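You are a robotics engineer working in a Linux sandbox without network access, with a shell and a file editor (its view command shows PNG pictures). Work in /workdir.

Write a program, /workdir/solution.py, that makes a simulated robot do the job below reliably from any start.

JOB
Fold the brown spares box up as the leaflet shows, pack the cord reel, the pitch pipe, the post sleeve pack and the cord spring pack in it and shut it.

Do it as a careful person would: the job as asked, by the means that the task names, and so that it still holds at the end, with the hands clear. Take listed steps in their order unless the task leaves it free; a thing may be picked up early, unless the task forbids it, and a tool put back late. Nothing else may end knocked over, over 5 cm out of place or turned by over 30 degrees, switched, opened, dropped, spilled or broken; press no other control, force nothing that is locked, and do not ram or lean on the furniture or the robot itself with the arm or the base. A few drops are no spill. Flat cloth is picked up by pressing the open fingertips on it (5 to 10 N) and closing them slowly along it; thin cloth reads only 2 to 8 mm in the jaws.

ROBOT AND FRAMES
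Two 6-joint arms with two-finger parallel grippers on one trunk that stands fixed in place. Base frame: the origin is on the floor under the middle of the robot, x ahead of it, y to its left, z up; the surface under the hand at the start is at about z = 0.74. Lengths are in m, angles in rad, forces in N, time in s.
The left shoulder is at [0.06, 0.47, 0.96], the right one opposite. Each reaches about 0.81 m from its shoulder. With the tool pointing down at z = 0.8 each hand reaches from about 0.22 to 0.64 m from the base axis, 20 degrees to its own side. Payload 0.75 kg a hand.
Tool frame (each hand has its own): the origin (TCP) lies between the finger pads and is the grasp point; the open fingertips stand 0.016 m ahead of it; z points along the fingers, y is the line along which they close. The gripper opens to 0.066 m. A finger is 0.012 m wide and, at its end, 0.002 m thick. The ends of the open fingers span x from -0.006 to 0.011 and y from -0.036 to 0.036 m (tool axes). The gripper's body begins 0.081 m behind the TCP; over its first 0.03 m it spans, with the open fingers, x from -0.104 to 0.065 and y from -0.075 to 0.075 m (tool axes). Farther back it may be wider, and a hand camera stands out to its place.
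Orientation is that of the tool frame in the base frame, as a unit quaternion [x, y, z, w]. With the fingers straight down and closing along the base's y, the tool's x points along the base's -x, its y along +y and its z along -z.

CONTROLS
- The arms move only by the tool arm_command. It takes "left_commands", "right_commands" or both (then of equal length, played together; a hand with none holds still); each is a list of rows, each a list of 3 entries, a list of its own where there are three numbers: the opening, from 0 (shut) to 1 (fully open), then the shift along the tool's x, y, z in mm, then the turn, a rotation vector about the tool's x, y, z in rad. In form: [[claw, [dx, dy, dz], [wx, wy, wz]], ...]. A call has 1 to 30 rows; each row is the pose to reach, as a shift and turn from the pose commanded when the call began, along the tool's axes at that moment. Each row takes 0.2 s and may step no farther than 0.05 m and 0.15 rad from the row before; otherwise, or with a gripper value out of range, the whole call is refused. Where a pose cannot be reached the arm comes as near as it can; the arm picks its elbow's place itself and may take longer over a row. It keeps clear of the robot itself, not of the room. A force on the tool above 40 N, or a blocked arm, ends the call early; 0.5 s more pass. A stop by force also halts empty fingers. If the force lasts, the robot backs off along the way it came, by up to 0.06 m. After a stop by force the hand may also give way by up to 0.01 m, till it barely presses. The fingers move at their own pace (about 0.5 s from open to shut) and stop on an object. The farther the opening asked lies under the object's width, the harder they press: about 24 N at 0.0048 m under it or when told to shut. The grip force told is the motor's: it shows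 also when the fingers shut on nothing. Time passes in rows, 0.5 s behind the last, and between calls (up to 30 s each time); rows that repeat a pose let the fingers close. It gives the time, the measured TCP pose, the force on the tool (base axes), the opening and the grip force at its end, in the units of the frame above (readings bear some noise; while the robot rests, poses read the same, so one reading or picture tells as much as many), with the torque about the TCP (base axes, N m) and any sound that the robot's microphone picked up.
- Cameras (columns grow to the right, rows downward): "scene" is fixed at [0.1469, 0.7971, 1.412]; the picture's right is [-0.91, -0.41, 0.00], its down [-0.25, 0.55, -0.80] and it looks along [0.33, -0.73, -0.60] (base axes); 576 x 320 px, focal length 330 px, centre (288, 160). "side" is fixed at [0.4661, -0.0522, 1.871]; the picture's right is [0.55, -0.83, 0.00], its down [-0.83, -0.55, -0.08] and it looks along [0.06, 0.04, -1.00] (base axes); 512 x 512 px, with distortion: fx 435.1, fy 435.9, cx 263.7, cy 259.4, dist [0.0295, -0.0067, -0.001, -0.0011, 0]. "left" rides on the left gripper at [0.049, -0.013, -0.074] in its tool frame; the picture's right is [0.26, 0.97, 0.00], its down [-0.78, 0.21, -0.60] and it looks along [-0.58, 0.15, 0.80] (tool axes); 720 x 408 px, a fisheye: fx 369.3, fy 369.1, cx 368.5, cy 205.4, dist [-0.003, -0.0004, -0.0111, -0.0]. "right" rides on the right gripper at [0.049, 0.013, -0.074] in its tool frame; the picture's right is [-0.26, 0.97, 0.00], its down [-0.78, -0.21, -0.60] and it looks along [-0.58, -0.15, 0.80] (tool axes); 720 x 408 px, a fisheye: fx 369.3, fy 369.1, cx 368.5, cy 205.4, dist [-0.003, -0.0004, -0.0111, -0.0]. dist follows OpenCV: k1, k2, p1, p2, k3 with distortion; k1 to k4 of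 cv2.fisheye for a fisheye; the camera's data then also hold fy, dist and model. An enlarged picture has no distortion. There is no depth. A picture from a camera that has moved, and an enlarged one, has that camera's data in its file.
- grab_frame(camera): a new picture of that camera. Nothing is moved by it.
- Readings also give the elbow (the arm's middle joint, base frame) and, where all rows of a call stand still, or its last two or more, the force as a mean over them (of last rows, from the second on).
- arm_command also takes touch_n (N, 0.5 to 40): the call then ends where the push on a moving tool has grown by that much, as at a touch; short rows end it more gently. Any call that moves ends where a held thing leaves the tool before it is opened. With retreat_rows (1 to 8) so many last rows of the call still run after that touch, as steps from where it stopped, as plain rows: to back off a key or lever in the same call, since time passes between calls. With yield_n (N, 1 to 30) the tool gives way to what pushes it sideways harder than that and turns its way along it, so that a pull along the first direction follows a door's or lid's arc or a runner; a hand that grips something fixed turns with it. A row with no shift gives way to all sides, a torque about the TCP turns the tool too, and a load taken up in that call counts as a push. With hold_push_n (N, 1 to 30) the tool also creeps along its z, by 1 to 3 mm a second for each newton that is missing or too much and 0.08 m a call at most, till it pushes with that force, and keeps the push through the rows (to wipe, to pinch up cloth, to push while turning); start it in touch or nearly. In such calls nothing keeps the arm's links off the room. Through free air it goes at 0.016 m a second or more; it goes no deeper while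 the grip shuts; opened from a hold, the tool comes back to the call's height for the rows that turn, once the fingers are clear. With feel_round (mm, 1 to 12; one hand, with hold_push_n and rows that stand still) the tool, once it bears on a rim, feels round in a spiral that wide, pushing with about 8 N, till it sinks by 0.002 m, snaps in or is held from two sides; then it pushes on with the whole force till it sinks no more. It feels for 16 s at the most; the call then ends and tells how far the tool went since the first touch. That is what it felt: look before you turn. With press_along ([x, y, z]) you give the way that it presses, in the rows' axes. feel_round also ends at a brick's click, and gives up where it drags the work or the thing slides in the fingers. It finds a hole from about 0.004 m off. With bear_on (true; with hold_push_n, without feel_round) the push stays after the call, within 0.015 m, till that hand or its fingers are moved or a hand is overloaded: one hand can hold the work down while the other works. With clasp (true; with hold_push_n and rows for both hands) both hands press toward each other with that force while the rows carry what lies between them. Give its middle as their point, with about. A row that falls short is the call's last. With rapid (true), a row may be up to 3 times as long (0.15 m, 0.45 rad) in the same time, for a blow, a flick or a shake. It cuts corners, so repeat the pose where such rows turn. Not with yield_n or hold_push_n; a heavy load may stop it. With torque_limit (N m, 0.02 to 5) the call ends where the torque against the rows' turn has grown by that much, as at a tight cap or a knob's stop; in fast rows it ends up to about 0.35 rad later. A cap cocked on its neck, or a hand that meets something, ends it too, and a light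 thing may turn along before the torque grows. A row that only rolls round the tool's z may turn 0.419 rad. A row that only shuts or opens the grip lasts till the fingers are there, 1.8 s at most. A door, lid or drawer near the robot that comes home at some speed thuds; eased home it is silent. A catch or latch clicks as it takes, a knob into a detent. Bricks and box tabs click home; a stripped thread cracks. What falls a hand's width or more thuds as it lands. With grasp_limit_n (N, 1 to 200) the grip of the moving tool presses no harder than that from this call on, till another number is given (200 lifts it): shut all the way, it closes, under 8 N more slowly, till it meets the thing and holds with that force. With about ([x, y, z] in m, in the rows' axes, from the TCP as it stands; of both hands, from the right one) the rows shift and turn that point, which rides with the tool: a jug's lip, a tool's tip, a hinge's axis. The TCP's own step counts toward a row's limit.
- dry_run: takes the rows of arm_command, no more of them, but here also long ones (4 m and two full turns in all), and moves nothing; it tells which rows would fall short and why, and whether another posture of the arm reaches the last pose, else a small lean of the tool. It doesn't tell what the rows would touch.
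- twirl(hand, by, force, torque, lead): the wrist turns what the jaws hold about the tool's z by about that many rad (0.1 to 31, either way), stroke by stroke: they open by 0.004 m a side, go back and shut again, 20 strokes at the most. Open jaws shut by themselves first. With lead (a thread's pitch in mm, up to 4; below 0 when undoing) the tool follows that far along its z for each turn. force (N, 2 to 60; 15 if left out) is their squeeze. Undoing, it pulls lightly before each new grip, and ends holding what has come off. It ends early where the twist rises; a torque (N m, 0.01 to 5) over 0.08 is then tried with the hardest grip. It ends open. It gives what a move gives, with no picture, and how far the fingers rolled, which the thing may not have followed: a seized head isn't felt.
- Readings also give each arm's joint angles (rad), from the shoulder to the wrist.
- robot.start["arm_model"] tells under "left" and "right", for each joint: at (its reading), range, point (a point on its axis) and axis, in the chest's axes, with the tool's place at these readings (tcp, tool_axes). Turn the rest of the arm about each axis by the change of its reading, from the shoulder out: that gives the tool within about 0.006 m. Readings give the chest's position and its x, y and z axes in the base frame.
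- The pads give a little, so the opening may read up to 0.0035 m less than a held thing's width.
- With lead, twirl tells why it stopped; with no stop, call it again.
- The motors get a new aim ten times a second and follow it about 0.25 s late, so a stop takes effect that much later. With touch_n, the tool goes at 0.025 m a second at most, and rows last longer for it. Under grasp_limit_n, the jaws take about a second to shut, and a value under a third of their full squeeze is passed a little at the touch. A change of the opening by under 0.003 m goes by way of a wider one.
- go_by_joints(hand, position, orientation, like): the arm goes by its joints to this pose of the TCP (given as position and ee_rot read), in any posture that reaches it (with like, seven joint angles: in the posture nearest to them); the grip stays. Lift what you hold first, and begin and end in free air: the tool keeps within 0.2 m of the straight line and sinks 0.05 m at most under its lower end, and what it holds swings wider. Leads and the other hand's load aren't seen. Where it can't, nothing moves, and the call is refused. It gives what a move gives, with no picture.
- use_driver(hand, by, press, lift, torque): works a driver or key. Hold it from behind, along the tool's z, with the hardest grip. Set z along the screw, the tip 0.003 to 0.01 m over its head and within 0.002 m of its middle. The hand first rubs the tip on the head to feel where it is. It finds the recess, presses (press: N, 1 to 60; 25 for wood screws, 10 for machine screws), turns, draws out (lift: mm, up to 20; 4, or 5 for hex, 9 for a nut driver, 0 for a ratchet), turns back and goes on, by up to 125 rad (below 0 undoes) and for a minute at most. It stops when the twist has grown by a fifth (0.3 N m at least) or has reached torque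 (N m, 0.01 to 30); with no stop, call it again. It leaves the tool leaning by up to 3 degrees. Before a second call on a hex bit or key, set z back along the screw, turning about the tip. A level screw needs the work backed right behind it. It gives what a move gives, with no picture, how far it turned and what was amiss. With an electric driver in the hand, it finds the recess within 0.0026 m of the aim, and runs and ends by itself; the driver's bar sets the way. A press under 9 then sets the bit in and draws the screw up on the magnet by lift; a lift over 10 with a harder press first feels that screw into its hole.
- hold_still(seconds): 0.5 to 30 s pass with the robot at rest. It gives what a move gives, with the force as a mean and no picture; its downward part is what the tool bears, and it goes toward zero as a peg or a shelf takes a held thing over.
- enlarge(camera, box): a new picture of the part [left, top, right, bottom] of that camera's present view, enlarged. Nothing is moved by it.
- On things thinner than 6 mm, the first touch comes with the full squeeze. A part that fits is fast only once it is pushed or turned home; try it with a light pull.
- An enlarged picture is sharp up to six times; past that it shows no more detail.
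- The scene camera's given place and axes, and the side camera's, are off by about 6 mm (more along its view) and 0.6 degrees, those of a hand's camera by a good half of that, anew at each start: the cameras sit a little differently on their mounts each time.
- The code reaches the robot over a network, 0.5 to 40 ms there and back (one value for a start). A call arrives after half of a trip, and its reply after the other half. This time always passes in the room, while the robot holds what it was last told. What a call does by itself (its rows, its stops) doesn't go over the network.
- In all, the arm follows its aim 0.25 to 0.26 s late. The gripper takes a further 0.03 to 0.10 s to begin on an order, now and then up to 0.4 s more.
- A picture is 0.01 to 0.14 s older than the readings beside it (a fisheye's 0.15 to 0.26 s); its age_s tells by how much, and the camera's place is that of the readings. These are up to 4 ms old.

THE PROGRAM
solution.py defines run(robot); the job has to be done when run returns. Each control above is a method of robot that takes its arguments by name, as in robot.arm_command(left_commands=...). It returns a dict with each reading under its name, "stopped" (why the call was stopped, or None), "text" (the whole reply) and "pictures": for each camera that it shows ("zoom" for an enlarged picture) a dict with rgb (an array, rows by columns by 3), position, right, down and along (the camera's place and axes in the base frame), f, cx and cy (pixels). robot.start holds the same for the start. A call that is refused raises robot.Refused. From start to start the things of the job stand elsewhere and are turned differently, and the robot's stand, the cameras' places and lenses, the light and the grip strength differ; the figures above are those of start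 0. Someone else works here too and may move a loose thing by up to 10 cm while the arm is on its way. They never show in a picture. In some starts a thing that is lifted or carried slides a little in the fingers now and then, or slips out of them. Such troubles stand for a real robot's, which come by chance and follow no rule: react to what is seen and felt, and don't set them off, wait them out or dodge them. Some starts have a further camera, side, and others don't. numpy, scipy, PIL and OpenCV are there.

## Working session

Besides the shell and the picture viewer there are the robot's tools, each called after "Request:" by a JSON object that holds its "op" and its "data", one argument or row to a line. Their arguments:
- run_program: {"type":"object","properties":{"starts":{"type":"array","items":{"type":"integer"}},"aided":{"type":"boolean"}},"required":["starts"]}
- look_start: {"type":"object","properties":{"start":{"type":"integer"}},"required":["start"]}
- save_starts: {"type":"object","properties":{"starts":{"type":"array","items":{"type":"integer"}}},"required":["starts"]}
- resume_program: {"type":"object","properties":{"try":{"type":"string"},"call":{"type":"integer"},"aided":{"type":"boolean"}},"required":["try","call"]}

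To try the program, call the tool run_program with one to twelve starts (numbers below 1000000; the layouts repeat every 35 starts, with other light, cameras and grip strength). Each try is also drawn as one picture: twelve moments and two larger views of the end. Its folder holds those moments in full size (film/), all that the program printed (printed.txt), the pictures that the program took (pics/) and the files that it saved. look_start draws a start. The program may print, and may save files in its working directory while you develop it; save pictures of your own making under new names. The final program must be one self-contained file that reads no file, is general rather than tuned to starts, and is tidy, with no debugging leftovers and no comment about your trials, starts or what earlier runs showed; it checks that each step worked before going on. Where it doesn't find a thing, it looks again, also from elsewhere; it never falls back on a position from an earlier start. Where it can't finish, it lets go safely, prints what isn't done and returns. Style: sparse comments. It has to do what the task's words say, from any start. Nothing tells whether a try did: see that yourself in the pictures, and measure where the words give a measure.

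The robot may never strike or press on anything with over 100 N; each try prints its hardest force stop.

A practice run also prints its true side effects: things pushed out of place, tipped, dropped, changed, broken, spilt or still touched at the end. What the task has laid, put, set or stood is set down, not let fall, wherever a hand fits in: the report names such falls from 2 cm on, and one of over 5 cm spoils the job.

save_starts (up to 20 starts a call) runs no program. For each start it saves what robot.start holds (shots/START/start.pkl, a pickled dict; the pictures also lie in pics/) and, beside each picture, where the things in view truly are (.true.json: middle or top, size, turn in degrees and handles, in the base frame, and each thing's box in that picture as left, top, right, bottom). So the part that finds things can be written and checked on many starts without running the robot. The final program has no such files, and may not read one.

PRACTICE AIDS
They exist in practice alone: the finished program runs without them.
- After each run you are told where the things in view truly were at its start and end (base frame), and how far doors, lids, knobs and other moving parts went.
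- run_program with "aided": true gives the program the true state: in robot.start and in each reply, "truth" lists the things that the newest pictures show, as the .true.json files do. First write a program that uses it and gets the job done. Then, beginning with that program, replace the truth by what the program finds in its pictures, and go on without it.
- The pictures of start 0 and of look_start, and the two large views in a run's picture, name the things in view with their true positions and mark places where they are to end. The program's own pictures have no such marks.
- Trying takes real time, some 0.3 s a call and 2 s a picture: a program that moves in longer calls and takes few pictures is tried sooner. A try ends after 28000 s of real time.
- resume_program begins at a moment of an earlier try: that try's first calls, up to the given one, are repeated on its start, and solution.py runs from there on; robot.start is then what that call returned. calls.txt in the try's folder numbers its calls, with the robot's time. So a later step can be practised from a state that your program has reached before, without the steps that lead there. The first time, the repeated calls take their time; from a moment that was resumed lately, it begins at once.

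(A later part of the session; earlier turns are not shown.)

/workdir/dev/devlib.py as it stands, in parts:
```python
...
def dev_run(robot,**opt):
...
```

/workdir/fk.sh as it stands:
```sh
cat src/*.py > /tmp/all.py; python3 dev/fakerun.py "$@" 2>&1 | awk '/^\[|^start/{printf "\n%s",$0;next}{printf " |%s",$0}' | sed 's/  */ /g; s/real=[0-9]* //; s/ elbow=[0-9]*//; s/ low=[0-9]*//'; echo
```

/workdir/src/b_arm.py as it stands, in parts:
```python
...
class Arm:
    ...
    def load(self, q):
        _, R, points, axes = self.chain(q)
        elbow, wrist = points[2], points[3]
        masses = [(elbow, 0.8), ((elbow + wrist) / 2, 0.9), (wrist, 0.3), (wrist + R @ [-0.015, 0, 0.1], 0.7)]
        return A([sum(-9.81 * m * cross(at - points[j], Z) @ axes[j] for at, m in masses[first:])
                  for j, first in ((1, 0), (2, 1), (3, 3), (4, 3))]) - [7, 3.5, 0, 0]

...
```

```bash
cd /workdir && cat dev/devlib.py dev/fakerun.py; cat log.sh lg.sh
```

```text
import glob,sys,pickle,time,os,traceback
SRC=os.environ.get('SRC','/workdir/src')
exec(compile(''.join(open(f).read() for f in sorted(glob.glob(SRC+'/*.py'))),'/tmp/all.py','exec'))
from scipy.spatial import cKDTree
np.set_printoptions(precision=4,suppress=True,linewidth=200)
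OPT=dict(trust=False,pics=False,notes=True,stop=None,skip=0)
def r1(v,n=1): return str(np.round(A(v,float),n).tolist()).replace(',','')
class Spy:
    def __init__(s,robot,n=0): s.r=robot; s.start=robot.start; s.Refused=robot.Refused; s.n=n; s.truth={}; s.fresh=set(); s.clock=0; s.note(robot.start)
    def note(s,r):
        if r.get('truth'): s.fresh=set()
        for t in r.get('truth') or []:
            k=t['name'].replace('brown spares box ',''); s.truth[k]=t; s.fresh.add(k)
        for l in r.get('text','').split('\n'):
            if l and not(l.startswith(('left','right','clock','chest','taken','stops so far')) and 'short' not in l or 'times; it has' in l): print('   >>',s.n,l[:200])
        if 'clock' in r: s.clock=r['clock']
    def __getattr__(s,name):
        def f(**k):
            s.n+=1; r=getattr(s.r,name)(**k); s.note(r); return r
        return f
LONG={'right side':'side','left side':'side','right front ear':'front_ear','left front ear':'front_ear','right back ear':'back_ear','left back ear':'back_ear','front wall':'front_wall','wall top':'wall_top','inner wall':'inner_wall','back wall':'back_wall','lid':'lid','lid flap':'flap','right lid wing':'wing','left lid wing':'wing'}
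def short(n): return ''.join(w[0] for w in n.split('_')).upper() if '_' in n and n not in('front_wall','far_wing') else {'front_wall':'FRONT','far_wing':'FWG'}.get(n,n)
def true_angles(rig,mirror,fresh=True):
    out={}
    for k,t in rig.robot.truth.items():
        if k in LONG and(not fresh or k in rig.robot.fresh):
            pre=('far_' if(mirror>0)==k.startswith('right') else 'near_') if k.startswith(('left','right')) else ''
            out[pre+LONG[k]]=t['now']
    return out
def true_pose(rig):
    T=rig.robot.truth; t=T['brown spares box']; yaw=rad(t['yaw'])
    ks=[k for k in('lid flap','lid','back wall','front wall') if k in rig.robot.fresh and abs(T[k]['pivot'][2]-0.7415)<0.002]
    if ks:
        k=ks[0]; d=(A(T[k]['pivot'])-t['centre'])*(-1 if k=='front wall' else 1); y2=np.arctan2(d[1],d[0])-np.pi/2
        if abs(wrap(y2-yaw))<rad(0.8): yaw+=np.clip(wrap(y2-yaw),-rad(0.5),rad(0.5))
    return A([*t['centre'][:2],yaw])
def aided(rig): return 'brown spares box' in getattr(rig.robot,'truth',{})
def pose_err(rig,box):
    e=box.pose-true_pose(rig); e[2]=wrap(e[2]); return e*[1000,1000,57.3]
def plain(v): return(v.name,{k:x for k,x in v.data.items()},None if v.arm is None else v.motors)
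def unplain(p,errors):
    arm=None
    if p[2] is not None: arm=Arm(p[0]); arm.motors=p[2]
    return View(p[1],p[0],arm,errors[p[0]])
def dump(self,kind,views,**extra):
    rig=self.rig
    if aided(rig): extra.update(true=true_pose(rig),angles=true_angles(rig,self.box.mirror),old=true_angles(rig,self.box.mirror,False),items={n:rig.robot.truth.get(n) for n,_,_ in ITEMS})
    V=[(n,{**d,'rgb':cv2.imencode('.webp',d['rgb'],[cv2.IMWRITE_WEBP_QUALITY,101])[1]},m) for n,d,m in map(plain,views)]
    pickle.dump(dict(views=V,errors=rig.errors,state=self.box.state,mirror=self.box.mirror,todo=self.todo,**extra),open(f'{kind}_{rig.robot.n:04d}.pk','wb'))
def load(path):
    d=pickle.load(open(path,'rb')); d['views']=[unplain((n,{**p,'rgb':cv2.imdecode(p['rgb'],1)},m),d['errors']) for n,p,m in d['views']]
    d['box']=Box(d['state'],d['mirror']); return d
def _note(self,tag,arm,cam='scene',pic=False,shape=None):
    if not OPT['notes']: return
    rig=self.rig; box=self.box; p=box.local(arm.pose[0]); e=p-box.local(arm.aim[0]); more=''
    if pic and OPT['pics']: rig.overview(arm.pose[0]+A(list(product(*[(-.09,.09)]*3))))
    elif cam and OPT['pics'] and aided(rig): rig.call('grab_frame',camera='scene')
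    if OPT['pics'] and aided(rig) and(cam or pic): more=' '.join(f'{short(k)}={v:.0f}' for k,v in true_angles(rig,box.mirror).items() if abs(v-box[k])>2.5)+' d'+r1(-pose_err(rig,box))
    print(f'    [{rig.robot.n}] {tag}: p',r1(p,0),'err',r1(e),'F',r1(box.local(box.at(0,0)+arm.felt*MM),0),'w %.1f N %.0f'%(arm.width*1000,arm.squeeze),more)
def _note_near(self,views):
    b,res=exactly(views,self.box); d=self.box.local(b.at(0,0))
    print(f'    [{self.rig.robot.n}] near: misfit {misfit(views,self.box):.3f} shift',r1([*d[:2],np.degrees(b.pose[2]-self.box.pose[2])]),len(res))
    dump(self,'near',views)
def _note_cal(self,views,misses):
    rig=self.rig; print(f'  [{rig.robot.n}] cal n={len(misses)} med={np.median(misses):.2f}',r1(self.box.pose,3),'err '+r1(pose_err(rig,self.box)) if aided(rig) else '')
    for n,e in rig.errors.items(): print('     ',n,r1(e*1000,0))
    dump(self,'cal',views)
def _note_fit(self,views,loose,misses):
    rig=self.rig; b=self.box; T=true_angles(rig,b.mirror) if aided(rig) else {}
    names=[n for n in PANELS if n in loose or abs(T.get(n,b[n])-b[n])>5]
    print(f'  [{rig.robot.n}] t={rig.robot.clock:.0f} fit',r1([b.pose[0]*1000,b.pose[1]*1000,np.degrees(b.pose[2])]),'err '+r1(pose_err(rig,b)) if aided(rig) else '',' '.join(f'{short(n)}={b[n]:.0f}'+(f'({T[n]:.0f})' if n in T else '') for n in names),f'n={np.sum(misses<1.5)}/{len(misses)} mis={misfit(views,b):.3f}')
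    dump(self,'fit',views,loose=loose,before=self.__dict__.get('before'))
    if OPT['trust'] and T:
        bad={n:a for n,a in T.items() if abs(a-b[n])>7}
        if bad: print('     TRUTH used for',list(bad)); self.box=b.bent(**bad)
        if np.abs(pose_err(rig,b)*[1,1,3]).max()>9: print('     TRUTH used for pose'); e=pose_err(rig,b)/[1000,1000,57.3]; self.box=self.box.placed(b.pose-e)
def _note_failed(self,f): print(f'  [{self.rig.robot.n}] FAILED:',f)
def _note_item(self,tag,item,yaw=None):
    T=getattr(self.rig.robot,'truth',{}).get(item.name); s=''
    if yaw is not None:
        s=r1(item.p[:2],3)
        if T: s+=' err '+r1([*(item.p-T['centre'])[:2]*1000,np.degrees(wrap(2*(item.yaw-rad(T['yaw'])))/2)*(not item.round)])+f" tilt {T['tilt']}"
    if yaw is not None or OPT['notes']: print(f'    [{self.rig.robot.n}] {tag}',s)
Folder.note=_note; Folder.note_near=_note_near; Job.note_cal=_note_cal; Job.note_fit=_note_fit; Job.note_failed=_note_failed; Packer.note_item=_note_item
class Halt(Exception): pass
def checkpoint(job,what):
    rig=job.rig; r=rig.robot
    w=watched(rig)
    if w: print('        ',w)
    print(f'[{r.n}] t={r.clock:.0f} real={time.time()-T0:.0f} {what}')
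    if isinstance(r,Spy) and not isinstance(r.r,Fake):
        sc=rig.scene; rig.robot=None; rig.scene=plain(sc)
        pickle.dump((job,r.n,r.truth),open(f'state_{r.n:04d}.pkl','wb')); rig.robot=r; rig.scene=sc
    if OPT['stop'] and OPT['stop'] in what: raise Halt()
_repeat,_handle,_measure=Job.repeat,Job.handle,Job.measure
def repeat(self,what,action,done,*a,**k):
    def act(): checkpoint(self,what); action()
    return _repeat(self,what,act,done,*a,**k)
def handle(self,item,what,action,done):
    def act(): checkpoint(self,what); action()
    return _handle(self,item,what,act,done)
def measure(self,*a,**k):
    self.before=self.box.state; return _measure(self,*a,**k)
Job.repeat,Job.handle,Job.measure=repeat,handle,measure
T0=time.time()
def resumed(robot):
    best=[]
    for f in sorted(glob.glob('/workdir/runs/*/state_*.pkl'),reverse=True):
        job,n,truth=pickle.load(open(f,'rb'))
        if np.abs(job.rig.left.told[0]-robot.start['left_position']).sum()+np.abs(job.rig.right.told[0]-robot.start['right_position']).sum()<0.0015 and abs(job.__dict__.get('clock',robot.start['clock'])-robot.start['clock'])<12:
            print('resumed',f); job.rig.robot=Spy(robot,n); job.rig.robot.truth={**truth,**job.rig.robot.truth}; job.rig.scene=unplain(job.rig.scene,job.rig.errors); return job
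    raise RuntimeError('no state')
_cp=checkpoint
def checkpoint(job,what): job.clock=job.rig.robot.clock; _cp(job,what)
def dev_run(robot,**opt):
    OPT.update(opt); out=sys.stdout; sys.stdout=open('log.txt','w',buffering=1); end='done'
    job=resumed(robot) if robot.start['clock']>3 else Job(Spy(robot))
    parts=['begin','fold_tray','fold_lid','pack','shut']
    try:
        if OPT.get('first'): OPT['first'](job)
        for p in parts[parts.index(job.__dict__.get('part','begin')):]: job.part=p; getattr(job,p)()
        checkpoint(job,'END')
    except Halt: end='halted'
    except (Failed,robot.Refused) as f: end=f'not done: {job.todo} ({f})'; traceback.print_exc(limit=-2,file=sys.stdout); job.rig.let_go(job.free_height())
    except Exception: end='crash'; traceback.print_exc(file=sys.stdout)
    print(end,f't={job.rig.robot.clock:.0f} real={time.time()-T0:.0f}'); print(end,file=out)

def _grid(x,y,z,step=14):
    ax=[np.linspace(a,b,max(2,int(np.ceil((b-a)/step))+1)) for a,b in(x,y,z)]
    P=np.stack(np.meshgrid(*ax,indexing='ij'),-1); m=np.ones(P.shape[:3],bool); m[1:-1,1:-1,1:-1]=False
    return P[m]*MM
DBODY=np.vstack([_grid((-25,22),(-75,75),(-130,-97)),_grid((-107,-55),(-22,22),(-145,-105)),_grid((-55,-25),(-15,15),(-150,-120)),_grid((27,62),(-30,30),(-125,-88)),_grid((-28,25),(-30,30),(-235,-130),20)])
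def hand_cloud(arm,q,grip):
    p,R=arm.tip(q); o=grip*33; F=[]
    for d in(0,12,25,40,55,75,97):
        w=6+min(d,60)*0.3; t=2+min(d,75)*0.38
        for s in(-1,1):
            for x in(-w,0,w): F+=[(x,s*(o+d*0.08),-d),(x,s*(o+t),-d)]
    P=np.vstack([A(F)*MM,DBODY])@R.T+p
    pts=arm.chain(q)[2]; e,w=pts[2],pts[3]; ax=unit(w-e); u=unit(cross(ax,Z)); v=cross(ax,u)
    return np.vstack([P,A([e+(w-e)*s+0.035*(u*np.cos(a)+v*np.sin(a)) for s in np.linspace(0,1.08,12) for a in np.arange(6)*np.pi/3])])
def _cloud():
    K,P=[],[]
    for k,(_,_,_,o) in enumerate(PANELS.values()):
        o=A(o,np.float32)
        for x in np.arange(o[:,0].min(),o[:,0].max()+6,6):
            for y in np.arange(o[:,1].min(),o[:,1].max()+6,6):
                if cv2.pointPolygonTest(o,(float(x),float(y)),True)>-1.5: K.append(k); P.append((x,y,1.5))
    return A(K),A(P)
CLOUD=_cloud()
def watched(rig):
    w=rig.__dict__.get('watch',{}); rig.watch={}
    return ' '.join(f'{k}={v*1000:.0f}' for k,v in w.items())
_play,_swing=Rig.play,Rig.swing
def _watched(self,rows,**k):
    w=self.__dict__.setdefault('watch',{}); job=self.__dict__.get('job')
    T=cKDTree(job.box.points(*CLOUD)) if self.__dict__.get('swinging') and job and job.box else None
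    for i in range(len(next(iter(rows.values())))):
        C={a:hand_cloud(a,rows[a][i][4],rows[a][i][2]) if a in rows else hand_cloud(a,a.aim_q,a.grip) for a in self.arms}
        P=np.vstack(list(C.values()))
        for key,val in(('handsS' if self.__dict__.get('swinging') else 'hands',cKDTree(C[self.left]).query(C[self.right],distance_upper_bound=0.2)[0].min()),('plat',np.hypot(np.maximum(P[:,0]-0.18,0),np.maximum(P[:,2]-0.833,0)).min()),
                       ('-foot',-(P[:,0]-(P[:,2]-TABLE)*0.45)[np.abs(P[:,1])<0.4].max(initial=0)),('low',min(c[84:,2].min() for c in C.values())-TABLE),('elbow',min(rows[a][i][4][2] for a in rows)/10),('q4',min(rows[a][i][4][4] for a in rows)/10),
                       ('box',min(T.query(C[a],distance_upper_bound=0.2)[0].min() for a in rows) if T else 9)):
            w[key]=min(w.get(key,0.999),val)
    return _play(self,rows,**k)
def _swung(self,*a,**k):
    self.swinging=True
    try: return _swing(self,*a,**k)
    finally: self.swinging=False
class Fake:
    Refused=RuntimeError
    def __init__(s,start):
        s.arms={n:Arm(n) for n in('left','right')}; s.cmd={}; s.g={}; s.n=0; s.t=0
        for n,a in s.arms.items(): s.cmd[n]=(A(start[n+'_position']),Rotation.from_quat(start[n+'_ee_rot']).as_matrix()); s.g[n]=1
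        s.start={**s.reply(),'pictures':start['pictures']}
    def reply(s):
        r={'stopped':None,'text':'','clock':s.t}
        for n,a in s.arms.items():
            p,R=s.cmd[n]; q=a.solve(p+R@TIP,R)
            if q is None: q=s.__dict__[n]
            s.__dict__[n]=q; j=np.insert(q*a.signs,2,0)
            r.update({n+'_position':p,n+'_ee_rot':Rotation.from_matrix(R).as_quat(),n+'_joint angles':j,n+'_grip_width':max(0.003,s.g[n]*0.066) if abs(s.g[n]*66-39)>0.1 else 0.044,n+'_contact_force':[0,0,0]})
        return r
    def arm_command(s,**k):
        for n in s.arms:
            if n+'_commands' in k:
                rows=k[n+'_commands']; g,d,w=rows[-1]; p,R=s.cmd[n]; s.cmd[n]=(p+R@A(d)*MM,R@rot(w)); s.g[n]=g
        s.t+=0.5+0.2*len(rows)
        return s.reply()
    def go_by_joints(s,**k): return s.reply()
def draw(v,box,e=None):
    im=v.data['rgb'][:,:,::-1].copy()
    for c in np.split(v.project(box.outlines()),np.flatnonzero(np.diff(CORNERS[0]))+1): cv2.polylines(im,[(c*16).astype(np.int32)],True,(255,255,0),1,cv2.LINE_AA,4)
    if e is not None:
        for p in e.uv: cv2.circle(im,(int(p[0]*16),int(p[1]*16)),24,(0,0,255),-1,cv2.LINE_AA,4)
    return im
def classes(v):
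    cl=v.data['rgb'][:,:,::-1]//3; cl[v.pale]=255; cl[v.card]=(0,140,255); cl[v.table]=(0,120,0); return cl
"""kinematic dry run of the whole job on saved layouts: fakerun.py starts... [-v]"""
import sys; sys.path.insert(0,'/workdir/dev')
import devlib; from devlib import *
L=pickle.load(open('/workdir/dev/layouts.pkl','rb'))
Rig.play=devlib._watched; Rig.swing=devlib._swung; OPT['notes']=False
Rig.settle=Rig.make_up=lambda *a,**k:None; Rig.look=Rig.overview=lambda *a,**k:None
Folder.approach=lambda s,g,height=0.1:s.rig.travel(g,height)
Packer.check_grip=Packer.note_item=lambda *a,**k:None
devlib.calibrate=lambda views,box,errors,reaches:(box,errors,np.zeros(999)); devlib.roughly=lambda v,b,*a:b; devlib.misfit=lambda *a:0
devlib.exactly=lambda v,b,*a:(b,np.zeros(999)); devlib.ear_angle=lambda v,b,e:(b[e],0); Job.note_cal=Job.note_fit=lambda *a,**k:None
Item.find=lambda s,v:s.p is not None
_pt=Folder.press_tabs
def pt(s): _pt(s); s.rig.clicks=2
Folder.press_tabs=pt
for s in [int(a) for a in sys.argv[1:] if a[0]!='-']:
    d=pickle.load(open(f'/workdir/shots/{s}/start.pkl','rb')); b=L[s]['brown spares box']
    job=Job(Spy(Fake(d))); job.rig.job=job
    devlib.find_box=lambda v,box:Box([*b['centre'][:2],rad(b['yaw'])])
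    V=[View(d['pictures'][c],c,None,np.zeros(6)) for c in('scene','side')]
    def fa(views,shows,h=0):
        m=np.any([sample(shows(v),v.project(GRID+Z*h)) for v in V],0).astype(np.uint8)
        n,lab,st,_=cv2.connectedComponentsWithStats(cv2.morphologyEx(m,cv2.MORPH_OPEN,np.ones((5,5))))
        pts=np.argwhere(np.isin(lab,np.flatnonzero(st[:,4]>400)[1:]))[:,::-1].astype(np.int32); return cv2.fillConvexPoly(m*0,cv2.convexHull(pts),1)>0
    devlib.from_above=fa
    for i in job.items: i.p=A([*L[s][i.name]['centre'][:2],TABLE]); i.yaw=rad(L[s][i.name]['yaw'])
    print('start',s)
    _carry=Packer.__dict__.get('_c',Packer.carry); Packer._c=_carry
    def carry(self,item,plan,*a):
        arm,R,route,turn=plan(); to=route[-1]; print('     ',item.name,r1(item.p[:2],2),'->',r1(to[:2],2),'lean %.0f tilt %.0f turn %.0f'%(np.degrees(np.arccos(-R[2,2])),np.degrees(np.arcsin(R[2,1])),np.degrees(turn))); _carry(self,item,plan,*a)
    Packer.carry=carry
    try:
        if '-p' in sys.argv: job.begin(); job.box=job.box.bent(front_wall=90,wall_top=90,inner_wall=90,far_side=90,near_side=90,back_wall=35,lid=27,flap=60,far_wing=90,near_wing=90).moved_to(*PACKING); job.pack()
        else: job.work()
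        checkpoint(job,'END')
    except Failed as f: print('FAILED',job.todo,f); traceback.print_exc(limit=-4)
d=/workdir/runs/$(ls -t /workdir/runs | head -1); echo $d; cat $d/log.txt | cut -c1-${1:-220}
./log.sh 260 | sed 's/[LR]S=\(9[01]\|89\).. //g; s/[LR]FE=89.. //g; s/FW=89.. WT=9[34].. IW=85.. //; s/[LR]BE=8[5-8].. //g; s/np.float64//g' | grep -v '^     model'
```

```bash
cd /workdir && cat > solution.py <<'E'
import sys; sys.path.insert(0,'/workdir/dev')
from devlib import *
def run(robot): dev_run(robot, trust=True, pics=False, notes=True, stop='raising the back')
E
(time ./fk.sh -p $(seq 0 34) > /tmp/fkp.txt) 2>&1 | grep real; grep -c . /tmp/fkp.txt; grep -n -B1 -A3 FAILED /tmp/fkp.txt | cut -c1-400 | head -60
```

```text
real	2m12.453s
273
61-[81] t=164 END
62:start 7 |FAILED finding the blank the left hand does not reach [0.415 0.082 1.03 ]
63-start 8 | handsS=89 plat=89 -foot=-447 q4=47 box=99
64-[10] t=34 setting the pitch pipe aside | pitch pipe [0.5 0.34] -> [0.55 0.34] lean 0 tilt 0 turn 1 | hands=144 plat=148 -foot=-611 q4=86 box=119 handsS=176
65-[24] t=50 setting the cord spring pack aside | cord spring pack [0.62 -0.4] -> [0.58 -0.4] lean 0 tilt 0 turn 0 | hands=999 plat=148 -foot=-680 q4=99 box=111 handsS=999
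--
79-[98] t=195 END
80:start 10 |FAILED finding the blank the right hand does not reach [ 0.415 -0.098 1.03 ]
81-start 11 | handsS=87 plat=89 -foot=-447 q4=46 box=99
82-[10] t=34 setting the pitch pipe aside | pitch pipe [0.41 0.31] -> [0.39 0.31] lean 0 tilt 0 turn -2 | hands=144 plat=139 -foot=-472 q4=64 box=120 handsS=183
83-[24] t=49 setting the cord reel aside | cord reel [0.45 0.41] -> [0.45 0.47] lean 0 tilt 0 turn 9 | handsS=999 plat=148 -foot=-512 q4=70 box=190 hands=999
--
218-[111] t=207 END
219:start 27 |FAILEDTraceback (most recent call last): | File "/tmp/all.py", line 1416, in calibrate | views += rig.look_from(both(rig, *sight, 0.6 * self.box.at(0, 70)[1])) | ~~~~~~~~~~~~~^^^^^^^^^^^^^^^^^^^^^^^^^^^^^^^^^^^^^^^^^^^^^^^^ | File "/tmp/all.py", line 393, in look_from | self.swing(goals, wait=2) | ~~~~~~~~~~^^^^^^^^^^^^^^^ | File "/workdir/dev/devlib.py", line 168, in _swung | try: r
220-start 28 | handsS=90 plat=89 -foot=-447 q4=50 box=99
221-[10] t=33 setting the cord spring pack aside | cord spring pack [0.41 -0.32] -> [0.38 -0.36] lean 0 tilt 0 turn -4 | hands=144 plat=127 -foot=-441 q4=59 box=78 handsS=155
222-[24] t=51 setting the pitch pipe aside | pitch pipe [0.66 0.35] -> [0.58 0.37] lean 10 tilt 0 turn -0 | hands=999 plat=148 -foot=-688 q4=78 box=119 handsS=999
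--
240-[24] t=49 setting the cord spring pack aside | cord spring pack [0.53 -0.36] -> [0.55 -0.36] lean 0 tilt 0 turn -0 | hands=999 plat=148 -foot=-608 q4=93 box=119 handsS=999
241:[38] t=64 setting the post sleeve pack aside | [38] FAILED: no place is found to set the post sleeve pack aside | hands=999 plat=304 -foot=-560 q4=125 box=999
242:[42] t=66 setting the post sleeve pack aside | [42] FAILED: no place is found to set the post sleeve pack aside | hands=999 plat=307 -foot=-554 q4=125 box=999
243:[46] t=69 setting the post sleeve pack aside | [46] FAILED: no place is found to set the post sleeve pack aside | hands=999 plat=308 -foot=-553 q4=125 box=999
244:[50] t=71 setting the post sleeve pack aside | [50] FAILED: no place is found to set the post sleeve pack aside | hands=999 plat=308 -foot=-552 q4=125 box=999
245:[54] t=73 setting the post sleeve pack aside | [54] FAILED: no place is found to set the post sleeve pack aside | hands=999 plat=309 -foot=-551 q4=125 box=999
246:[58] t=75 setting the post sleeve pack aside | [58] FAILED: no place is found to set the post sleeve pack aside |FAILED setting the post sleeve pack aside no place is found to set the post sleeve pack aside
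247-start 31 | handsS=90 plat=89 -foot=-447 q4=50 box=99
248-[10] t=33 setting the cord spring pack aside | cord spring pack [0.39 -0.29] -> [0.37 -0.36] lean 0 tilt 0 turn -9 | hands=144 plat=115 -foot=-425 q4=57 box=81 handsS=152
249-[24] t=51 setting the post sleeve pack aside | post sleeve pack [0.53 -0.34] -> [0.55 -0.34] lean 0 tilt 0 turn -1 | handsS=999 plat=148 -foot=-607 q4=93 box=158 hands=999
--
264-[111] t=202 END
265:start 33 |FAILED finding the blank the right hand does not reach [ 0.415 -0.097 1.03 ]
266-start 34 | handsS=90 plat=89 -foot=-447 q4=49 box=99
267-[10] t=33 setting the post sleeve pack aside | post sleeve pack [0.39 -0.29] -> [0.39 -0.36] lean 0 tilt 0 turn -10 | hands=144 plat=129 -foot=-420 q4=60 box=87 handsS=156
268-[24] t=50 setting the cord reel aside | cord reel [0.7 0.3] -> [0.57 0.34] lean 25 tilt 0 turn 0 | hands=999 plat=148 -foot=-720 q4=34 box=113 handsS=999
```

```bash
cd /workdir && python3 - <<'E'
import pickle,numpy as np
L=pickle.load(open('dev/layouts.pkl','rb'))
for s in range(35):
    l=L[s]; b=l['brown spares box']
    print(s,'box %.2f %.2f %.0f'%(*b['centre'][:2],b['yaw']),' | '.join('%s %.2f %.2f %.0f'%(n[:6],*l[n]['centre'][:2],l[n]['yaw']) for n in ('cord reel','pitch pipe','post sleeve pack','cord spring pack')), [ (k[:12],np.round(v['centre'][:2],2).tolist()) for k,v in l.items() if 'centre' in v and k not in ('brown spares box','cord reel','pitch pipe','post sleeve pack','cord spring pack')])
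E
grep -n "^start 30" -A4 /tmp/fkp.txt | cut -c1-250; grep -o "\-foot=-[0-9]*" /tmp/fkp.txt | sort | tail -3; grep -o "plat=[0-9]*" /tmp/fkp.txt | sort -t= -k2 -n | head -3;  grep -o "handsS*=[0-9]*" /tmp/fkp.txt | sort -t= -k2 -n | head -5; grep -o "box=[0-9]*" /tmp/fkp.txt | sort -t= -k2 -n | head -5
```

```text
0 box 0.38 -0.11 -18 cord r 0.33 0.40 -4 | pitch  0.64 0.28 -42 | post s 0.29 -0.35 83 | cord s 0.67 -0.34 159 [('brown spares', [0.46, -0.25]), ('brown spares', [0.34, -0.24]), ('brown spares', [0.33, -0.27]), ('brown spares', [0.34, -0.21]), ('brown spares', [0.5, -0.14]), ('brown spares', [0.34, 0.14]), ('brown spares', [0.3, 0.04]), ('brown spares', [0.44, 0.1]), ('brown spares', [0.41, 0.0]), ('brown spares', [0.48, 0.2])]
1 box 0.40 0.02 162 cord r 0.62 0.27 154 | pitch  0.30 0.28 -164 | post s 0.54 -0.27 -69 | cord s 0.56 -0.37 108 [('brown spares', [0.32, 0.16]), ('brown spares', [0.44, 0.15]), ('brown spares', [0.45, 0.18]), ('brown spares', [0.43, 0.13]), ('brown spares', [0.28, 0.06]), ('brown spares', [0.25, -0.05]), ('brown spares', [0.55, 0.09]), ('brown spares', [0.23, -0.16]), ('brown spares', [0.37, -0.09]), ('brown spares', [0.33, -0.19])]
2 box 0.40 0.12 154 cord r 0.44 0.40 -47 | pitch  0.60 0.41 -116 | post s 0.48 -0.25 -134 | cord s 0.61 -0.25 -126 [('brown spares', [0.47, 0.28]), ('brown spares', [0.46, 0.25]), ('brown spares', [0.44, 0.22]), ('brown spares', [0.34, 0.28]), ('brown spares', [0.3, -0.07]), ('brown spares', [0.4, -0.12]), ('brown spares', [0.34, 0.02]), ('brown spares', [0.46, -0.03]), ('brown spares', [0.25, -0.16]), ('brown spares', [0.55, 0.17])]
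3 box 0.44 0.07 -179 cord r 0.49 0.34 -145 | pitch  0.38 0.35 3 | post s 0.33 -0.35 123 | cord s 0.47 -0.43 -156 [('brown spares', [0.33, -0.15]), ('brown spares', [0.32, -0.04]), ('brown spares', [0.44, -0.15]), ('brown spares', [0.44, -0.04]), ('brown spares', [0.31, 0.18]), ('brown spares', [0.44, 0.18]), ('brown spares', [0.43, 0.21]), ('brown spares', [0.43, 0.24]), ('brown spares', [0.44, -0.25]), ('brown spares', [0.32, 0.07])]
4 box 0.48 0.04 166 cord r 0.38 0.33 18 | pitch  0.51 0.31 87 | post s 0.39 -0.47 81 | cord s 0.39 -0.38 -137 [('brown spares', [0.39, 0.18]), ('brown spares', [0.36, 0.07]), ('brown spares', [0.32, -0.15]), ('brown spares', [0.34, -0.04]), ('brown spares', [0.51, 0.15]), ('brown spares', [0.43, -0.17]), ('brown spares', [0.52, 0.18]), ('brown spares', [0.52, 0.2]), ('brown spares', [0.46, -0.07]), ('brown spares', [0.4, -0.27])]
5 box 0.42 0.12 -172 cord r 0.35 0.38 176 | pitch  0.54 0.36 -23 | post s 0.32 -0.30 -81 | cord s 0.39 -0.31 -107 [('brown spares', [0.34, -0.12]), ('brown spares', [0.31, -0.01]), ('brown spares', [0.45, -0.1]), ('brown spares', [0.44, 0.01]), ('brown spares', [0.4, 0.23]), ('brown spares', [0.4, 0.26]), ('brown spares', [0.28, 0.21]), ('brown spares', [0.39, 0.29]), ('brown spares', [0.46, -0.2]), ('brown spares', [0.3, 0.1])]
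6 box 0.41 -0.02 -157 cord r 0.48 0.45 170 | pitch  0.55 0.34 -133 | post s 0.43 -0.42 -176 | cord s 0.60 -0.38 -165 [('brown spares', [0.34, -0.17]), ('brown spares', [0.34, 0.14]), ('brown spares', [0.29, -0.07]), ('brown spares', [0.35, 0.11]), ('brown spares', [0.36, 0.08]), ('brown spares', [0.45, -0.12]), ('brown spares', [0.25, 0.04]), ('brown spares', [0.48, 0.13]), ('brown spares', [0.39, -0.27]), ('brown spares', [0.49, -0.22])]
7 box 0.46 -0.08 -168 cord r 0.55 0.29 138 | pitch  0.36 0.32 -180 | post s 0.30 -0.43 104 | cord s 0.42 -0.52 -30 [('brown spares', [0.43, 0.09]), ('brown spares', [0.32, 0.01]), ('brown spares', [0.43, 0.06]), ('brown spares', [0.44, 0.03]), ('brown spares', [0.36, -0.21]), ('brown spares', [0.4, -0.32]), ('brown spares', [0.48, -0.19]), ('brown spares', [0.34, -0.1]), ('brown spares', [0.51, -0.29]), ('brown spares', [0.56, 0.06])]
8 box 0.45 -0.01 174 cord r 0.36 0.41 68 | pitch  0.50 0.34 25 | post s 0.47 -0.49 20 | cord s 0.62 -0.40 20 [('brown spares', [0.34, 0.12]), ('brown spares', [0.46, 0.1]), ('brown spares', [0.47, 0.13]), ('brown spares', [0.47, 0.16]), ('brown spares', [0.33, 0.01]), ('brown spares', [0.59, 0.09]), ('brown spares', [0.57, -0.02]), ('brown spares', [0.32, -0.1]), ('brown spares', [0.32, -0.22]), ('brown spares', [0.44, -0.12])]
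9 box 0.33 -0.02 -166 cord r 0.58 0.36 -1 | pitch  0.49 0.27 19 | post s 0.32 -0.43 167 | cord s 0.52 -0.39 -55 [('brown spares', [0.42, 0.12]), ('brown spares', [0.3, 0.12]), ('brown spares', [0.31, 0.09]), ('brown spares', [0.29, 0.15]), ('brown spares', [0.45, 0.01]), ('brown spares', [0.39, -0.23]), ('brown spares', [0.36, -0.13]), ('brown spares', [0.28, -0.26]), ('brown spares', [0.24, -0.16]), ('brown spares', [0.41, -0.33])]
10 box 0.40 0.06 24 cord r 0.54 0.49 -127 | pitch  0.27 0.45 -93 | post s 0.28 -0.28 -109 | cord s 0.44 -0.39 -122 [('brown spares', [0.33, -0.1]), ('brown spares', [0.44, -0.05]), ('brown spares', [0.28, 0.01]), ('brown spares', [0.45, -0.07]), ('brown spares', [0.47, -0.1]), ('brown spares', [0.41, 0.3]), ('brown spares', [0.46, 0.21]), ('brown spares', [0.31, 0.26]), ('brown spares', [0.35, 0.16]), ('brown spares', [0.27, 0.35])]
11 box 0.40 -0.05 156 cord r 0.45 0.41 -102 | pitch  0.41 0.31 172 | post s 0.57 -0.32 -82 | cord s 0.58 -0.41 10 [('brown spares', [0.36, -0.15]), ('brown spares', [0.47, -0.2]), ('brown spares', [0.31, -0.25]), ('brown spares', [0.41, -0.3]), ('brown spares', [0.51, -0.1]), ('brown spares', [0.24, -0.1]), ('brown spares', [0.34, 0.1]), ('brown spares', [0.21, -0.21]), ('brown spares', [0.29, -0.0]), ('brown spares', [0.27, -0.34])]
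12 box 0.44 0.04 166 cord r 0.38 0.41 -105 | pitch  0.54 0.29 -113 | post s 0.50 -0.44 99 | cord s 0.59 -0.21 25 [('brown spares', [0.35, 0.18]), ('brown spares', [0.47, 0.15]), ('brown spares', [0.47, 0.18]), ('brown spares', [0.48, 0.2]), ('brown spares', [0.32, 0.07]), ('brown spares', [0.58, 0.12]), ('brown spares', [0.29, -0.04]), ('brown spares', [0.28, -0.15]), ('brown spares', [0.56, 0.01]), ('brown spares', [0.41, -0.07])]
13 box 0.46 0.00 -160 cord r 0.40 0.34 105 | pitch  0.49 0.27 19 | post s 0.61 -0.39 42 | cord s 0.37 -0.37 108 [('brown spares', [0.3, 0.06]), ('brown spares', [0.4, 0.16]), ('brown spares', [0.41, 0.13]), ('brown spares', [0.42, 0.11]), ('brown spares', [0.34, -0.04]), ('brown spares', [0.54, 0.15]), ('brown spares', [0.38, -0.15]), ('brown spares', [0.43, -0.25]), ('brown spares', [0.57, 0.04]), ('brown spares', [0.5, -0.1])]
14 box 0.50 -0.01 -177 cord r 0.43 0.31 174 | pitch  0.53 0.31 -8 | post s 0.34 -0.37 -53 | cord s 0.60 -0.42 93 [('brown spares', [0.38, 0.09]), ('brown spares', [0.38, -0.02]), ('brown spares', [0.5, 0.1]), ('brown spares', [0.5, 0.13]), ('brown spares', [0.5, 0.16]), ('brown spares', [0.39, -0.13]), ('brown spares', [0.4, -0.24]), ('brown spares', [0.51, -0.13]), ('brown spares', [0.52, -0.23]), ('brown spares', [0.62, 0.1])]
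15 box 0.45 0.02 175 cord r 0.25 0.33 -15 | pitch  0.40 0.44 -142 | post s 0.61 -0.34 139 | cord s 0.32 -0.37 -151 [('brown spares', [0.34, 0.14]), ('brown spares', [0.33, 0.03]), ('brown spares', [0.46, 0.13]), ('brown spares', [0.46, 0.16]), ('brown spares', [0.46, 0.18]), ('brown spares', [0.32, -0.09]), ('brown spares', [0.32, -0.2]), ('brown spares', [0.44, -0.1]), ('brown spares', [0.58, 0.12]), ('brown spares', [0.43, -0.2])]
16 box 0.42 0.02 -180 cord r 0.49 0.31 40 | pitch  0.65 0.23 41 | post s 0.38 -0.38 62 | cord s 0.51 -0.42 107 [('brown spares', [0.42, 0.16]), ('brown spares', [0.42, 0.19]), ('brown spares', [0.42, 0.14]), ('brown spares', [0.29, 0.14]), ('brown spares', [0.54, 0.14]), ('brown spares', [0.29, 0.02]), ('brown spares', [0.29, -0.09]), ('brown spares', [0.3, -0.2]), ('brown spares', [0.42, -0.09]), ('brown spares', [0.42, -0.2])]
17 box 0.44 0.08 149 cord r 0.41 0.40 -1 | pitch  0.69 0.32 71 | post s 0.34 -0.35 126 | cord s 0.56 -0.30 -153 [('brown spares', [0.34, 0.15]), ('brown spares', [0.4, 0.24]), ('brown spares', [0.33, -0.1]), ('brown spares', [0.5, 0.18]), ('brown spares', [0.42, -0.16]), ('brown spares', [0.28, -0.19]), ('brown spares', [0.38, -0.01]), ('brown spares', [0.52, 0.2]), ('brown spares', [0.23, -0.05]), ('brown spares', [0.28, 0.05])]
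18 box 0.33 0.10 165 cord r 0.51 0.47 110 | pitch  0.30 0.40 95 | post s 0.21 -0.33 -108 | cord s 0.39 -0.42 0 [('brown spares', [0.3, -0.0]), ('brown spares', [0.28, -0.11]), ('brown spares', [0.17, -0.08]), ('brown spares', [0.19, 0.03]), ('brown spares', [0.38, -0.14]), ('brown spares', [0.42, -0.04]), ('brown spares', [0.25, -0.2]), ('brown spares', [0.22, 0.14]), ('brown spares', [0.45, 0.07]), ('brown spares', [0.37, 0.24])]
19 box 0.42 0.04 177 cord r 0.34 0.32 -6 | pitch  0.66 0.28 -112 | post s 0.71 -0.45 -6 | cord s 0.34 -0.38 140 [('brown spares', [0.3, -0.18]), ('brown spares', [0.3, -0.07]), ('brown spares', [0.42, -0.08]), ('brown spares', [0.41, -0.18]), ('brown spares', [0.3, 0.04]), ('brown spares', [0.41, -0.28]), ('brown spares', [0.52, -0.19]), ('brown spares', [0.54, -0.08]), ('brown spares', [0.3, 0.15]), ('brown spares', [0.43, 0.15])]
20 box 0.44 0.02 -178 cord r 0.44 0.43 -1 | pitch  0.53 0.34 33 | post s 0.59 -0.34 -50 | cord s 0.38 -0.43 70 [('brown spares', [0.31, 0.13]), ('brown spares', [0.44, 0.13]), ('brown spares', [0.43, 0.16]), ('brown spares', [0.32, 0.02]), ('brown spares', [0.43, 0.19]), ('brown spares', [0.33, -0.21]), ('brown spares', [0.32, -0.1]), ('brown spares', [0.44, -0.2]), ('brown spares', [0.44, -0.09]), ('brown spares', [0.56, 0.14])]
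21 box 0.39 0.01 174 cord r 0.50 0.48 136 | pitch  0.47 0.29 30 | post s 0.51 -0.39 -1 | cord s 0.62 -0.38 -113 [('brown spares', [0.28, 0.14]), ('brown spares', [0.4, 0.13]), ('brown spares', [0.41, 0.16]), ('brown spares', [0.41, 0.18]), ('brown spares', [0.27, 0.03]), ('brown spares', [0.37, -0.2]), ('brown spares', [0.26, -0.2]), ('brown spares', [0.38, -0.1]), ('brown spares', [0.26, -0.08]), ('brown spares', [0.52, 0.12])]
22 box 0.43 0.06 -165 cord r 0.45 0.36 74 | pitch  0.58 0.33 -13 | post s 0.27 -0.23 52 | cord s 0.42 -0.35 79 [('brown spares', [0.34, -0.08]), ('brown spares', [0.38, -0.18]), ('brown spares', [0.46, -0.05]), ('brown spares', [0.32, 0.03]), ('brown spares', [0.49, -0.15]), ('brown spares', [0.39, 0.23]), ('brown spares', [0.4, 0.2]), ('brown spares', [0.4, 0.17]), ('brown spares', [0.52, -0.25]), ('brown spares', [0.28, 0.14])]
23 box 0.35 0.10 172 cord r 0.30 0.35 -55 | pitch  0.60 0.49 -144 | post s 0.40 -0.36 43 | cord s 0.56 -0.30 -65 [('brown spares', [0.37, 0.24]), ('brown spares', [0.33, -0.02]), ('brown spares', [0.36, 0.21]), ('brown spares', [0.37, 0.26]), ('brown spares', [0.31, -0.12]), ('brown spares', [0.45, -0.03]), ('brown spares', [0.24, 0.22]), ('brown spares', [0.42, -0.14]), ('brown spares', [0.48, 0.19]), ('brown spares', [0.21, 0.0])]
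24 box 0.49 0.05 -12 cord r 0.32 0.29 23 | pitch  0.29 0.47 -97 | post s 0.40 -0.29 -94 | cord s 0.51 -0.30 41 [('brown spares', [0.35, -0.04]), ('brown spares', [0.46, -0.12]), ('brown spares', [0.46, -0.09]), ('brown spares', [0.39, 0.18]), ('brown spares', [0.42, 0.29]), ('brown spares', [0.47, -0.06]), ('brown spares', [0.37, 0.07]), ('brown spares', [0.53, 0.26]), ('brown spares', [0.51, 0.16]), ('brown spares', [0.56, 0.36])]
25 box 0.46 0.18 -172 cord r 0.45 0.50 44 | pitch  0.58 0.39 86 | post s 0.59 -0.46 155 | cord s 0.42 -0.25 57 [('brown spares', [0.38, -0.05]), ('brown spares', [0.36, 0.06]), ('brown spares', [0.44, 0.32]), ('brown spares', [0.44, 0.35]), ('brown spares', [0.45, 0.3]), ('brown spares', [0.33, 0.28]), ('brown spares', [0.57, 0.31]), ('brown spares', [0.49, -0.03]), ('brown spares', [0.34, 0.17]), ('brown spares', [0.48, 0.07])]
26 box 0.37 0.15 152 cord r 0.35 0.41 117 | pitch  0.64 0.37 166 | post s 0.36 -0.29 -143 | cord s 0.36 -0.39 -36 [('brown spares', [0.43, 0.25]), ('brown spares', [0.44, 0.28]), ('brown spares', [0.26, 0.21]), ('brown spares', [0.32, 0.31]), ('brown spares', [0.45, 0.3]), ('brown spares', [0.32, 0.05]), ('brown spares', [0.48, 0.09]), ('brown spares', [0.53, 0.19]), ('brown spares', [0.27, -0.04]), ('brown spares', [0.21, 0.11])]
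27 box 0.41 0.20 176 cord r 0.41 0.44 10 | pitch  0.45 0.56 109 | post s 0.43 -0.36 97 | cord s 0.45 -0.27 -160 [('brown spares', [0.28, -0.02]), ('brown spares', [0.41, 0.31]), ('brown spares', [0.42, 0.34]), ('brown spares', [0.29, 0.32]), ('brown spares', [0.42, 0.36]), ('brown spares', [0.39, -0.02]), ('brown spares', [0.28, 0.09]), ('brown spares', [0.28, 0.2]), ('brown spares', [0.38, -0.13]), ('brown spares', [0.4, 0.08])]
28 box 0.46 0.05 149 cord r 0.31 0.29 38 | pitch  0.66 0.35 -20 | post s 0.55 -0.42 26 | cord s 0.41 -0.32 -93 [('brown spares', [0.35, -0.13]), ('brown spares', [0.36, 0.12]), ('brown spares', [0.44, -0.19]), ('brown spares', [0.3, -0.22]), ('brown spares', [0.41, 0.21]), ('brown spares', [0.3, 0.02]), ('brown spares', [0.4, -0.04]), ('brown spares', [0.51, -0.1]), ('brown spares', [0.25, -0.08]), ('brown spares', [0.52, 0.15])]
29 box 0.40 -0.01 -174 cord r 0.44 0.43 -122 | pitch  0.32 0.53 -160 | post s 0.61 -0.31 175 | cord s 0.39 -0.42 151 [('brown spares', [0.38, 0.16]), ('brown spares', [0.38, 0.13]), ('brown spares', [0.39, 0.1]), ('brown spares', [0.51, 0.11]), ('brown spares', [0.29, -0.14]), ('brown spares', [0.28, -0.02]), ('brown spares', [0.26, 0.09]), ('brown spares', [0.41, -0.12]), ('brown spares', [0.31, -0.24]), ('brown spares', [0.52, 0.0])]
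30 box 0.37 0.06 168 cord r 0.35 0.58 -100 | pitch  0.47 0.29 168 | post s 0.68 -0.20 140 | cord s 0.53 -0.36 153 [('brown spares', [0.4, 0.23]), ('brown spares', [0.4, 0.2]), ('brown spares', [0.39, 0.17]), ('brown spares', [0.34, -0.05]), ('brown spares', [0.32, -0.15]), ('brown spares', [0.27, 0.2]), ('brown spares', [0.51, 0.15]), ('brown spares', [0.46, -0.07]), ('brown spares', [0.43, -0.18]), ('brown spares', [0.22, -0.02])]
31 box 0.37 0.06 148 cord r 0.41 0.51 -8 | pitch  0.54 0.36 -165 | post s 0.53 -0.34 -151 | cord s 0.39 -0.29 -75 [('brown spares', [0.31, -0.04]), ('brown spares', [0.42, -0.1]), ('brown spares', [0.26, -0.13]), ('brown spares', [0.35, -0.19]), ('brown spares', [0.48, -0.0]), ('brown spares', [0.33, 0.22]), ('brown spares', [0.43, 0.16]), ('brown spares', [0.44, 0.18]), ('brown spares', [0.21, 0.03]), ('brown spares', [0.46, 0.2])]
32 box 0.46 0.06 171 cord r 0.36 0.38 -38 | pitch  0.53 0.39 38 | post s 0.47 -0.34 16 | cord s 0.60 -0.44 -18 [('brown spares', [0.32, -0.14]), ('brown spares', [0.43, -0.16]), ('brown spares', [0.33, -0.03]), ('brown spares', [0.36, 0.19]), ('brown spares', [0.42, -0.26]), ('brown spares', [0.34, 0.08]), ('brown spares', [0.45, -0.05]), ('brown spares', [0.48, 0.17]), ('brown spares', [0.48, 0.2]), ('brown spares', [0.49, 0.23])]
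33 box 0.38 0.19 -176 cord r 0.52 0.38 51 | pitch  0.43 0.47 -86 | post s 0.38 -0.25 -84 | cord s 0.48 -0.21 -175 [('brown spares', [0.39, -0.03]), ('brown spares', [0.28, -0.04]), ('brown spares', [0.4, -0.13]), ('brown spares', [0.38, 0.08]), ('brown spares', [0.26, 0.07]), ('brown spares', [0.5, -0.02]), ('brown spares', [0.5, 0.09]), ('brown spares', [0.37, 0.3]), ('brown spares', [0.36, 0.33]), ('brown spares', [0.36, 0.36])]
34 box 0.41 0.09 143 cord r 0.70 0.30 119 | pitch  0.40 0.48 -167 | post s 0.39 -0.29 73 | cord s 0.54 -0.42 37 [('brown spares', [0.38, 0.25]), ('brown spares', [0.51, 0.22]), ('brown spares', [0.49, 0.2]), ('brown spares', [0.47, 0.18]), ('brown spares', [0.31, 0.16]), ('brown spares', [0.36, -0.16]), ('brown spares', [0.27, -0.09]), ('brown spares', [0.57, 0.1]), ('brown spares', [0.44, -0.08]), ('brown spares', [0.21, -0.17])]
238:start 30 | handsS=90 plat=89 -foot=-447 q4=50 box=99
239-[10] t=33 setting the pitch pipe aside | pitch pipe [0.48 0.29] -> [0.55 0.29] lean 0 tilt 0 turn 3 | hands=144 plat=148 -foot=-611 q4=85 box=64 handsS=171
240-[24] t=49 setting the cord spring pack aside | cord spring pack [0.53 -0.36] -> [0.55 -0.36] lean 0 tilt 0 turn -0 | hands=999 plat=148 -foot=-608 q4=93 box=119 handsS=999
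241-[38] t=64 setting the post sleeve pack aside | [38] FAILED: no place is found to set the post sleeve pack aside | hands=999 plat=304 -foot=-560 q4=125 box=999
242-[42] t=66 setting the post sleeve pack aside | [42] FAILED: no place is found to set the post sleeve pack aside | hands=999 plat=307 -foot=-554 q4=125 box=999
-foot=-689
-foot=-703
-foot=-720
plat=0
plat=0
plat=3
hands=26
hands=26
handsS=45
handsS=46
handsS=46
box=64
box=66
box=67
box=67
box=68
```

```bash
cd /workdir && awk '/^start/{s=$2} /plat=([0-9]|1[0-9]|2[0-9]) |hands=[0-3][0-9] |hands=[0-3][0-9]$/{print s": "$0}' /tmp/fkp.txt | cut -c1-250; grep -o "turn -*[0-9]*" /tmp/fkp.txt | awk '{a=$2<0?-$2:$2; h[int(a/30)*30]++} END{for(k in h)print k,h[k]}' | sort -n; grep -c aside /tmp/fkp.txt; python3 - <<'E'
import pickle,numpy as np
L=pickle.load(open('/workdir/dev/layouts.pkl','rb'))
print(L[18].keys())
E
```

```text
0: [50] t=100 packing the cord reel | cord reel [0.33 0.4] -> [0.42 0.04] lean 0 tilt 0 turn -160 | hands=26 plat=81 -foot=-443 q4=47 box=67 handsS=51
2: [51] t=81 moving the box into reach | handsS=51 plat=28 -foot=-554 q4=49 box=97 hands=101
15: [36] t=82 packing the cord reel | cord reel [0.25 0.33] -> [0.42 0.04] lean 0 tilt 0 turn -140 | hands=54 plat=6 -foot=-443 q4=39 box=70 handsS=68
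18: [10] t=34 moving the box into reach | handsS=51 plat=11 -foot=-447 q4=47 box=97 hands=100
18: [53] t=120 packing the post sleeve pack | post sleeve pack [0.22 -0.33] -> [0.42 -0.04] lean 0 tilt 0 turn 18 | handsS=60 plat=0 -foot=-452 q4=33 box=81 hands=92
22: [10] t=33 setting the post sleeve pack aside | post sleeve pack [0.27 -0.23] -> [0.25 -0.28] lean 0 tilt 0 turn -4 | hands=144 plat=8 -foot=-377 q4=45 box=99 handsS=159
22: [94] t=165 packing the post sleeve pack | post sleeve pack [0.25 -0.28] -> [0.42 -0.04] lean 0 tilt 0 turn 42 | handsS=60 plat=8 -foot=-452 q4=45 box=81 hands=92
24: [50] t=99 packing the cord reel | cord reel [0.29 0.33] -> [0.42 0.04] lean 0 tilt 0 turn -140 | hands=26 plat=41 -foot=-443 q4=45 box=67 handsS=51
26: [10] t=34 setting the post sleeve pack aside | post sleeve pack [0.36 -0.29] -> [0.28 -0.33] lean 0 tilt 0 turn 2 | hands=144 plat=29 -foot=-411 q4=43 box=119 handsS=172
26: [38] t=67 moving the box into reach | handsS=51 plat=3 -foot=-551 q4=49 box=97 hands=99
26: [82] t=158 packing the post sleeve pack | post sleeve pack [0.28 -0.33] -> [0.42 -0.04] lean 0 tilt 0 turn 51 | handsS=60 plat=29 -foot=-452 q4=43 box=81 hands=92
31: [37] t=66 moving the box into reach | handsS=51 plat=0 -foot=-528 q4=41 box=97 hands=98
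34: [38] t=67 moving the box into reach | handsS=51 plat=3 -foot=-503 q4=47 box=97 hands=97
0 78
30 18
60 20
90 1
120 4
150 43
180 13
59
dict_keys(['brown spares box', 'cord reel', 'brown spares box inside', 'pitch pipe', 'post sleeve pack', 'cord spring pack', 'brown spares box back wall', 'brown spares box lid', 'brown spares box right lid wing', 'brown spares box right back ear', 'brown spares box left lid wing', 'brown spares box left back ear', 'brown spares box lid flap', 'brown spares box right side', 'brown spares box left side', 'brown spares box wall top'])
```

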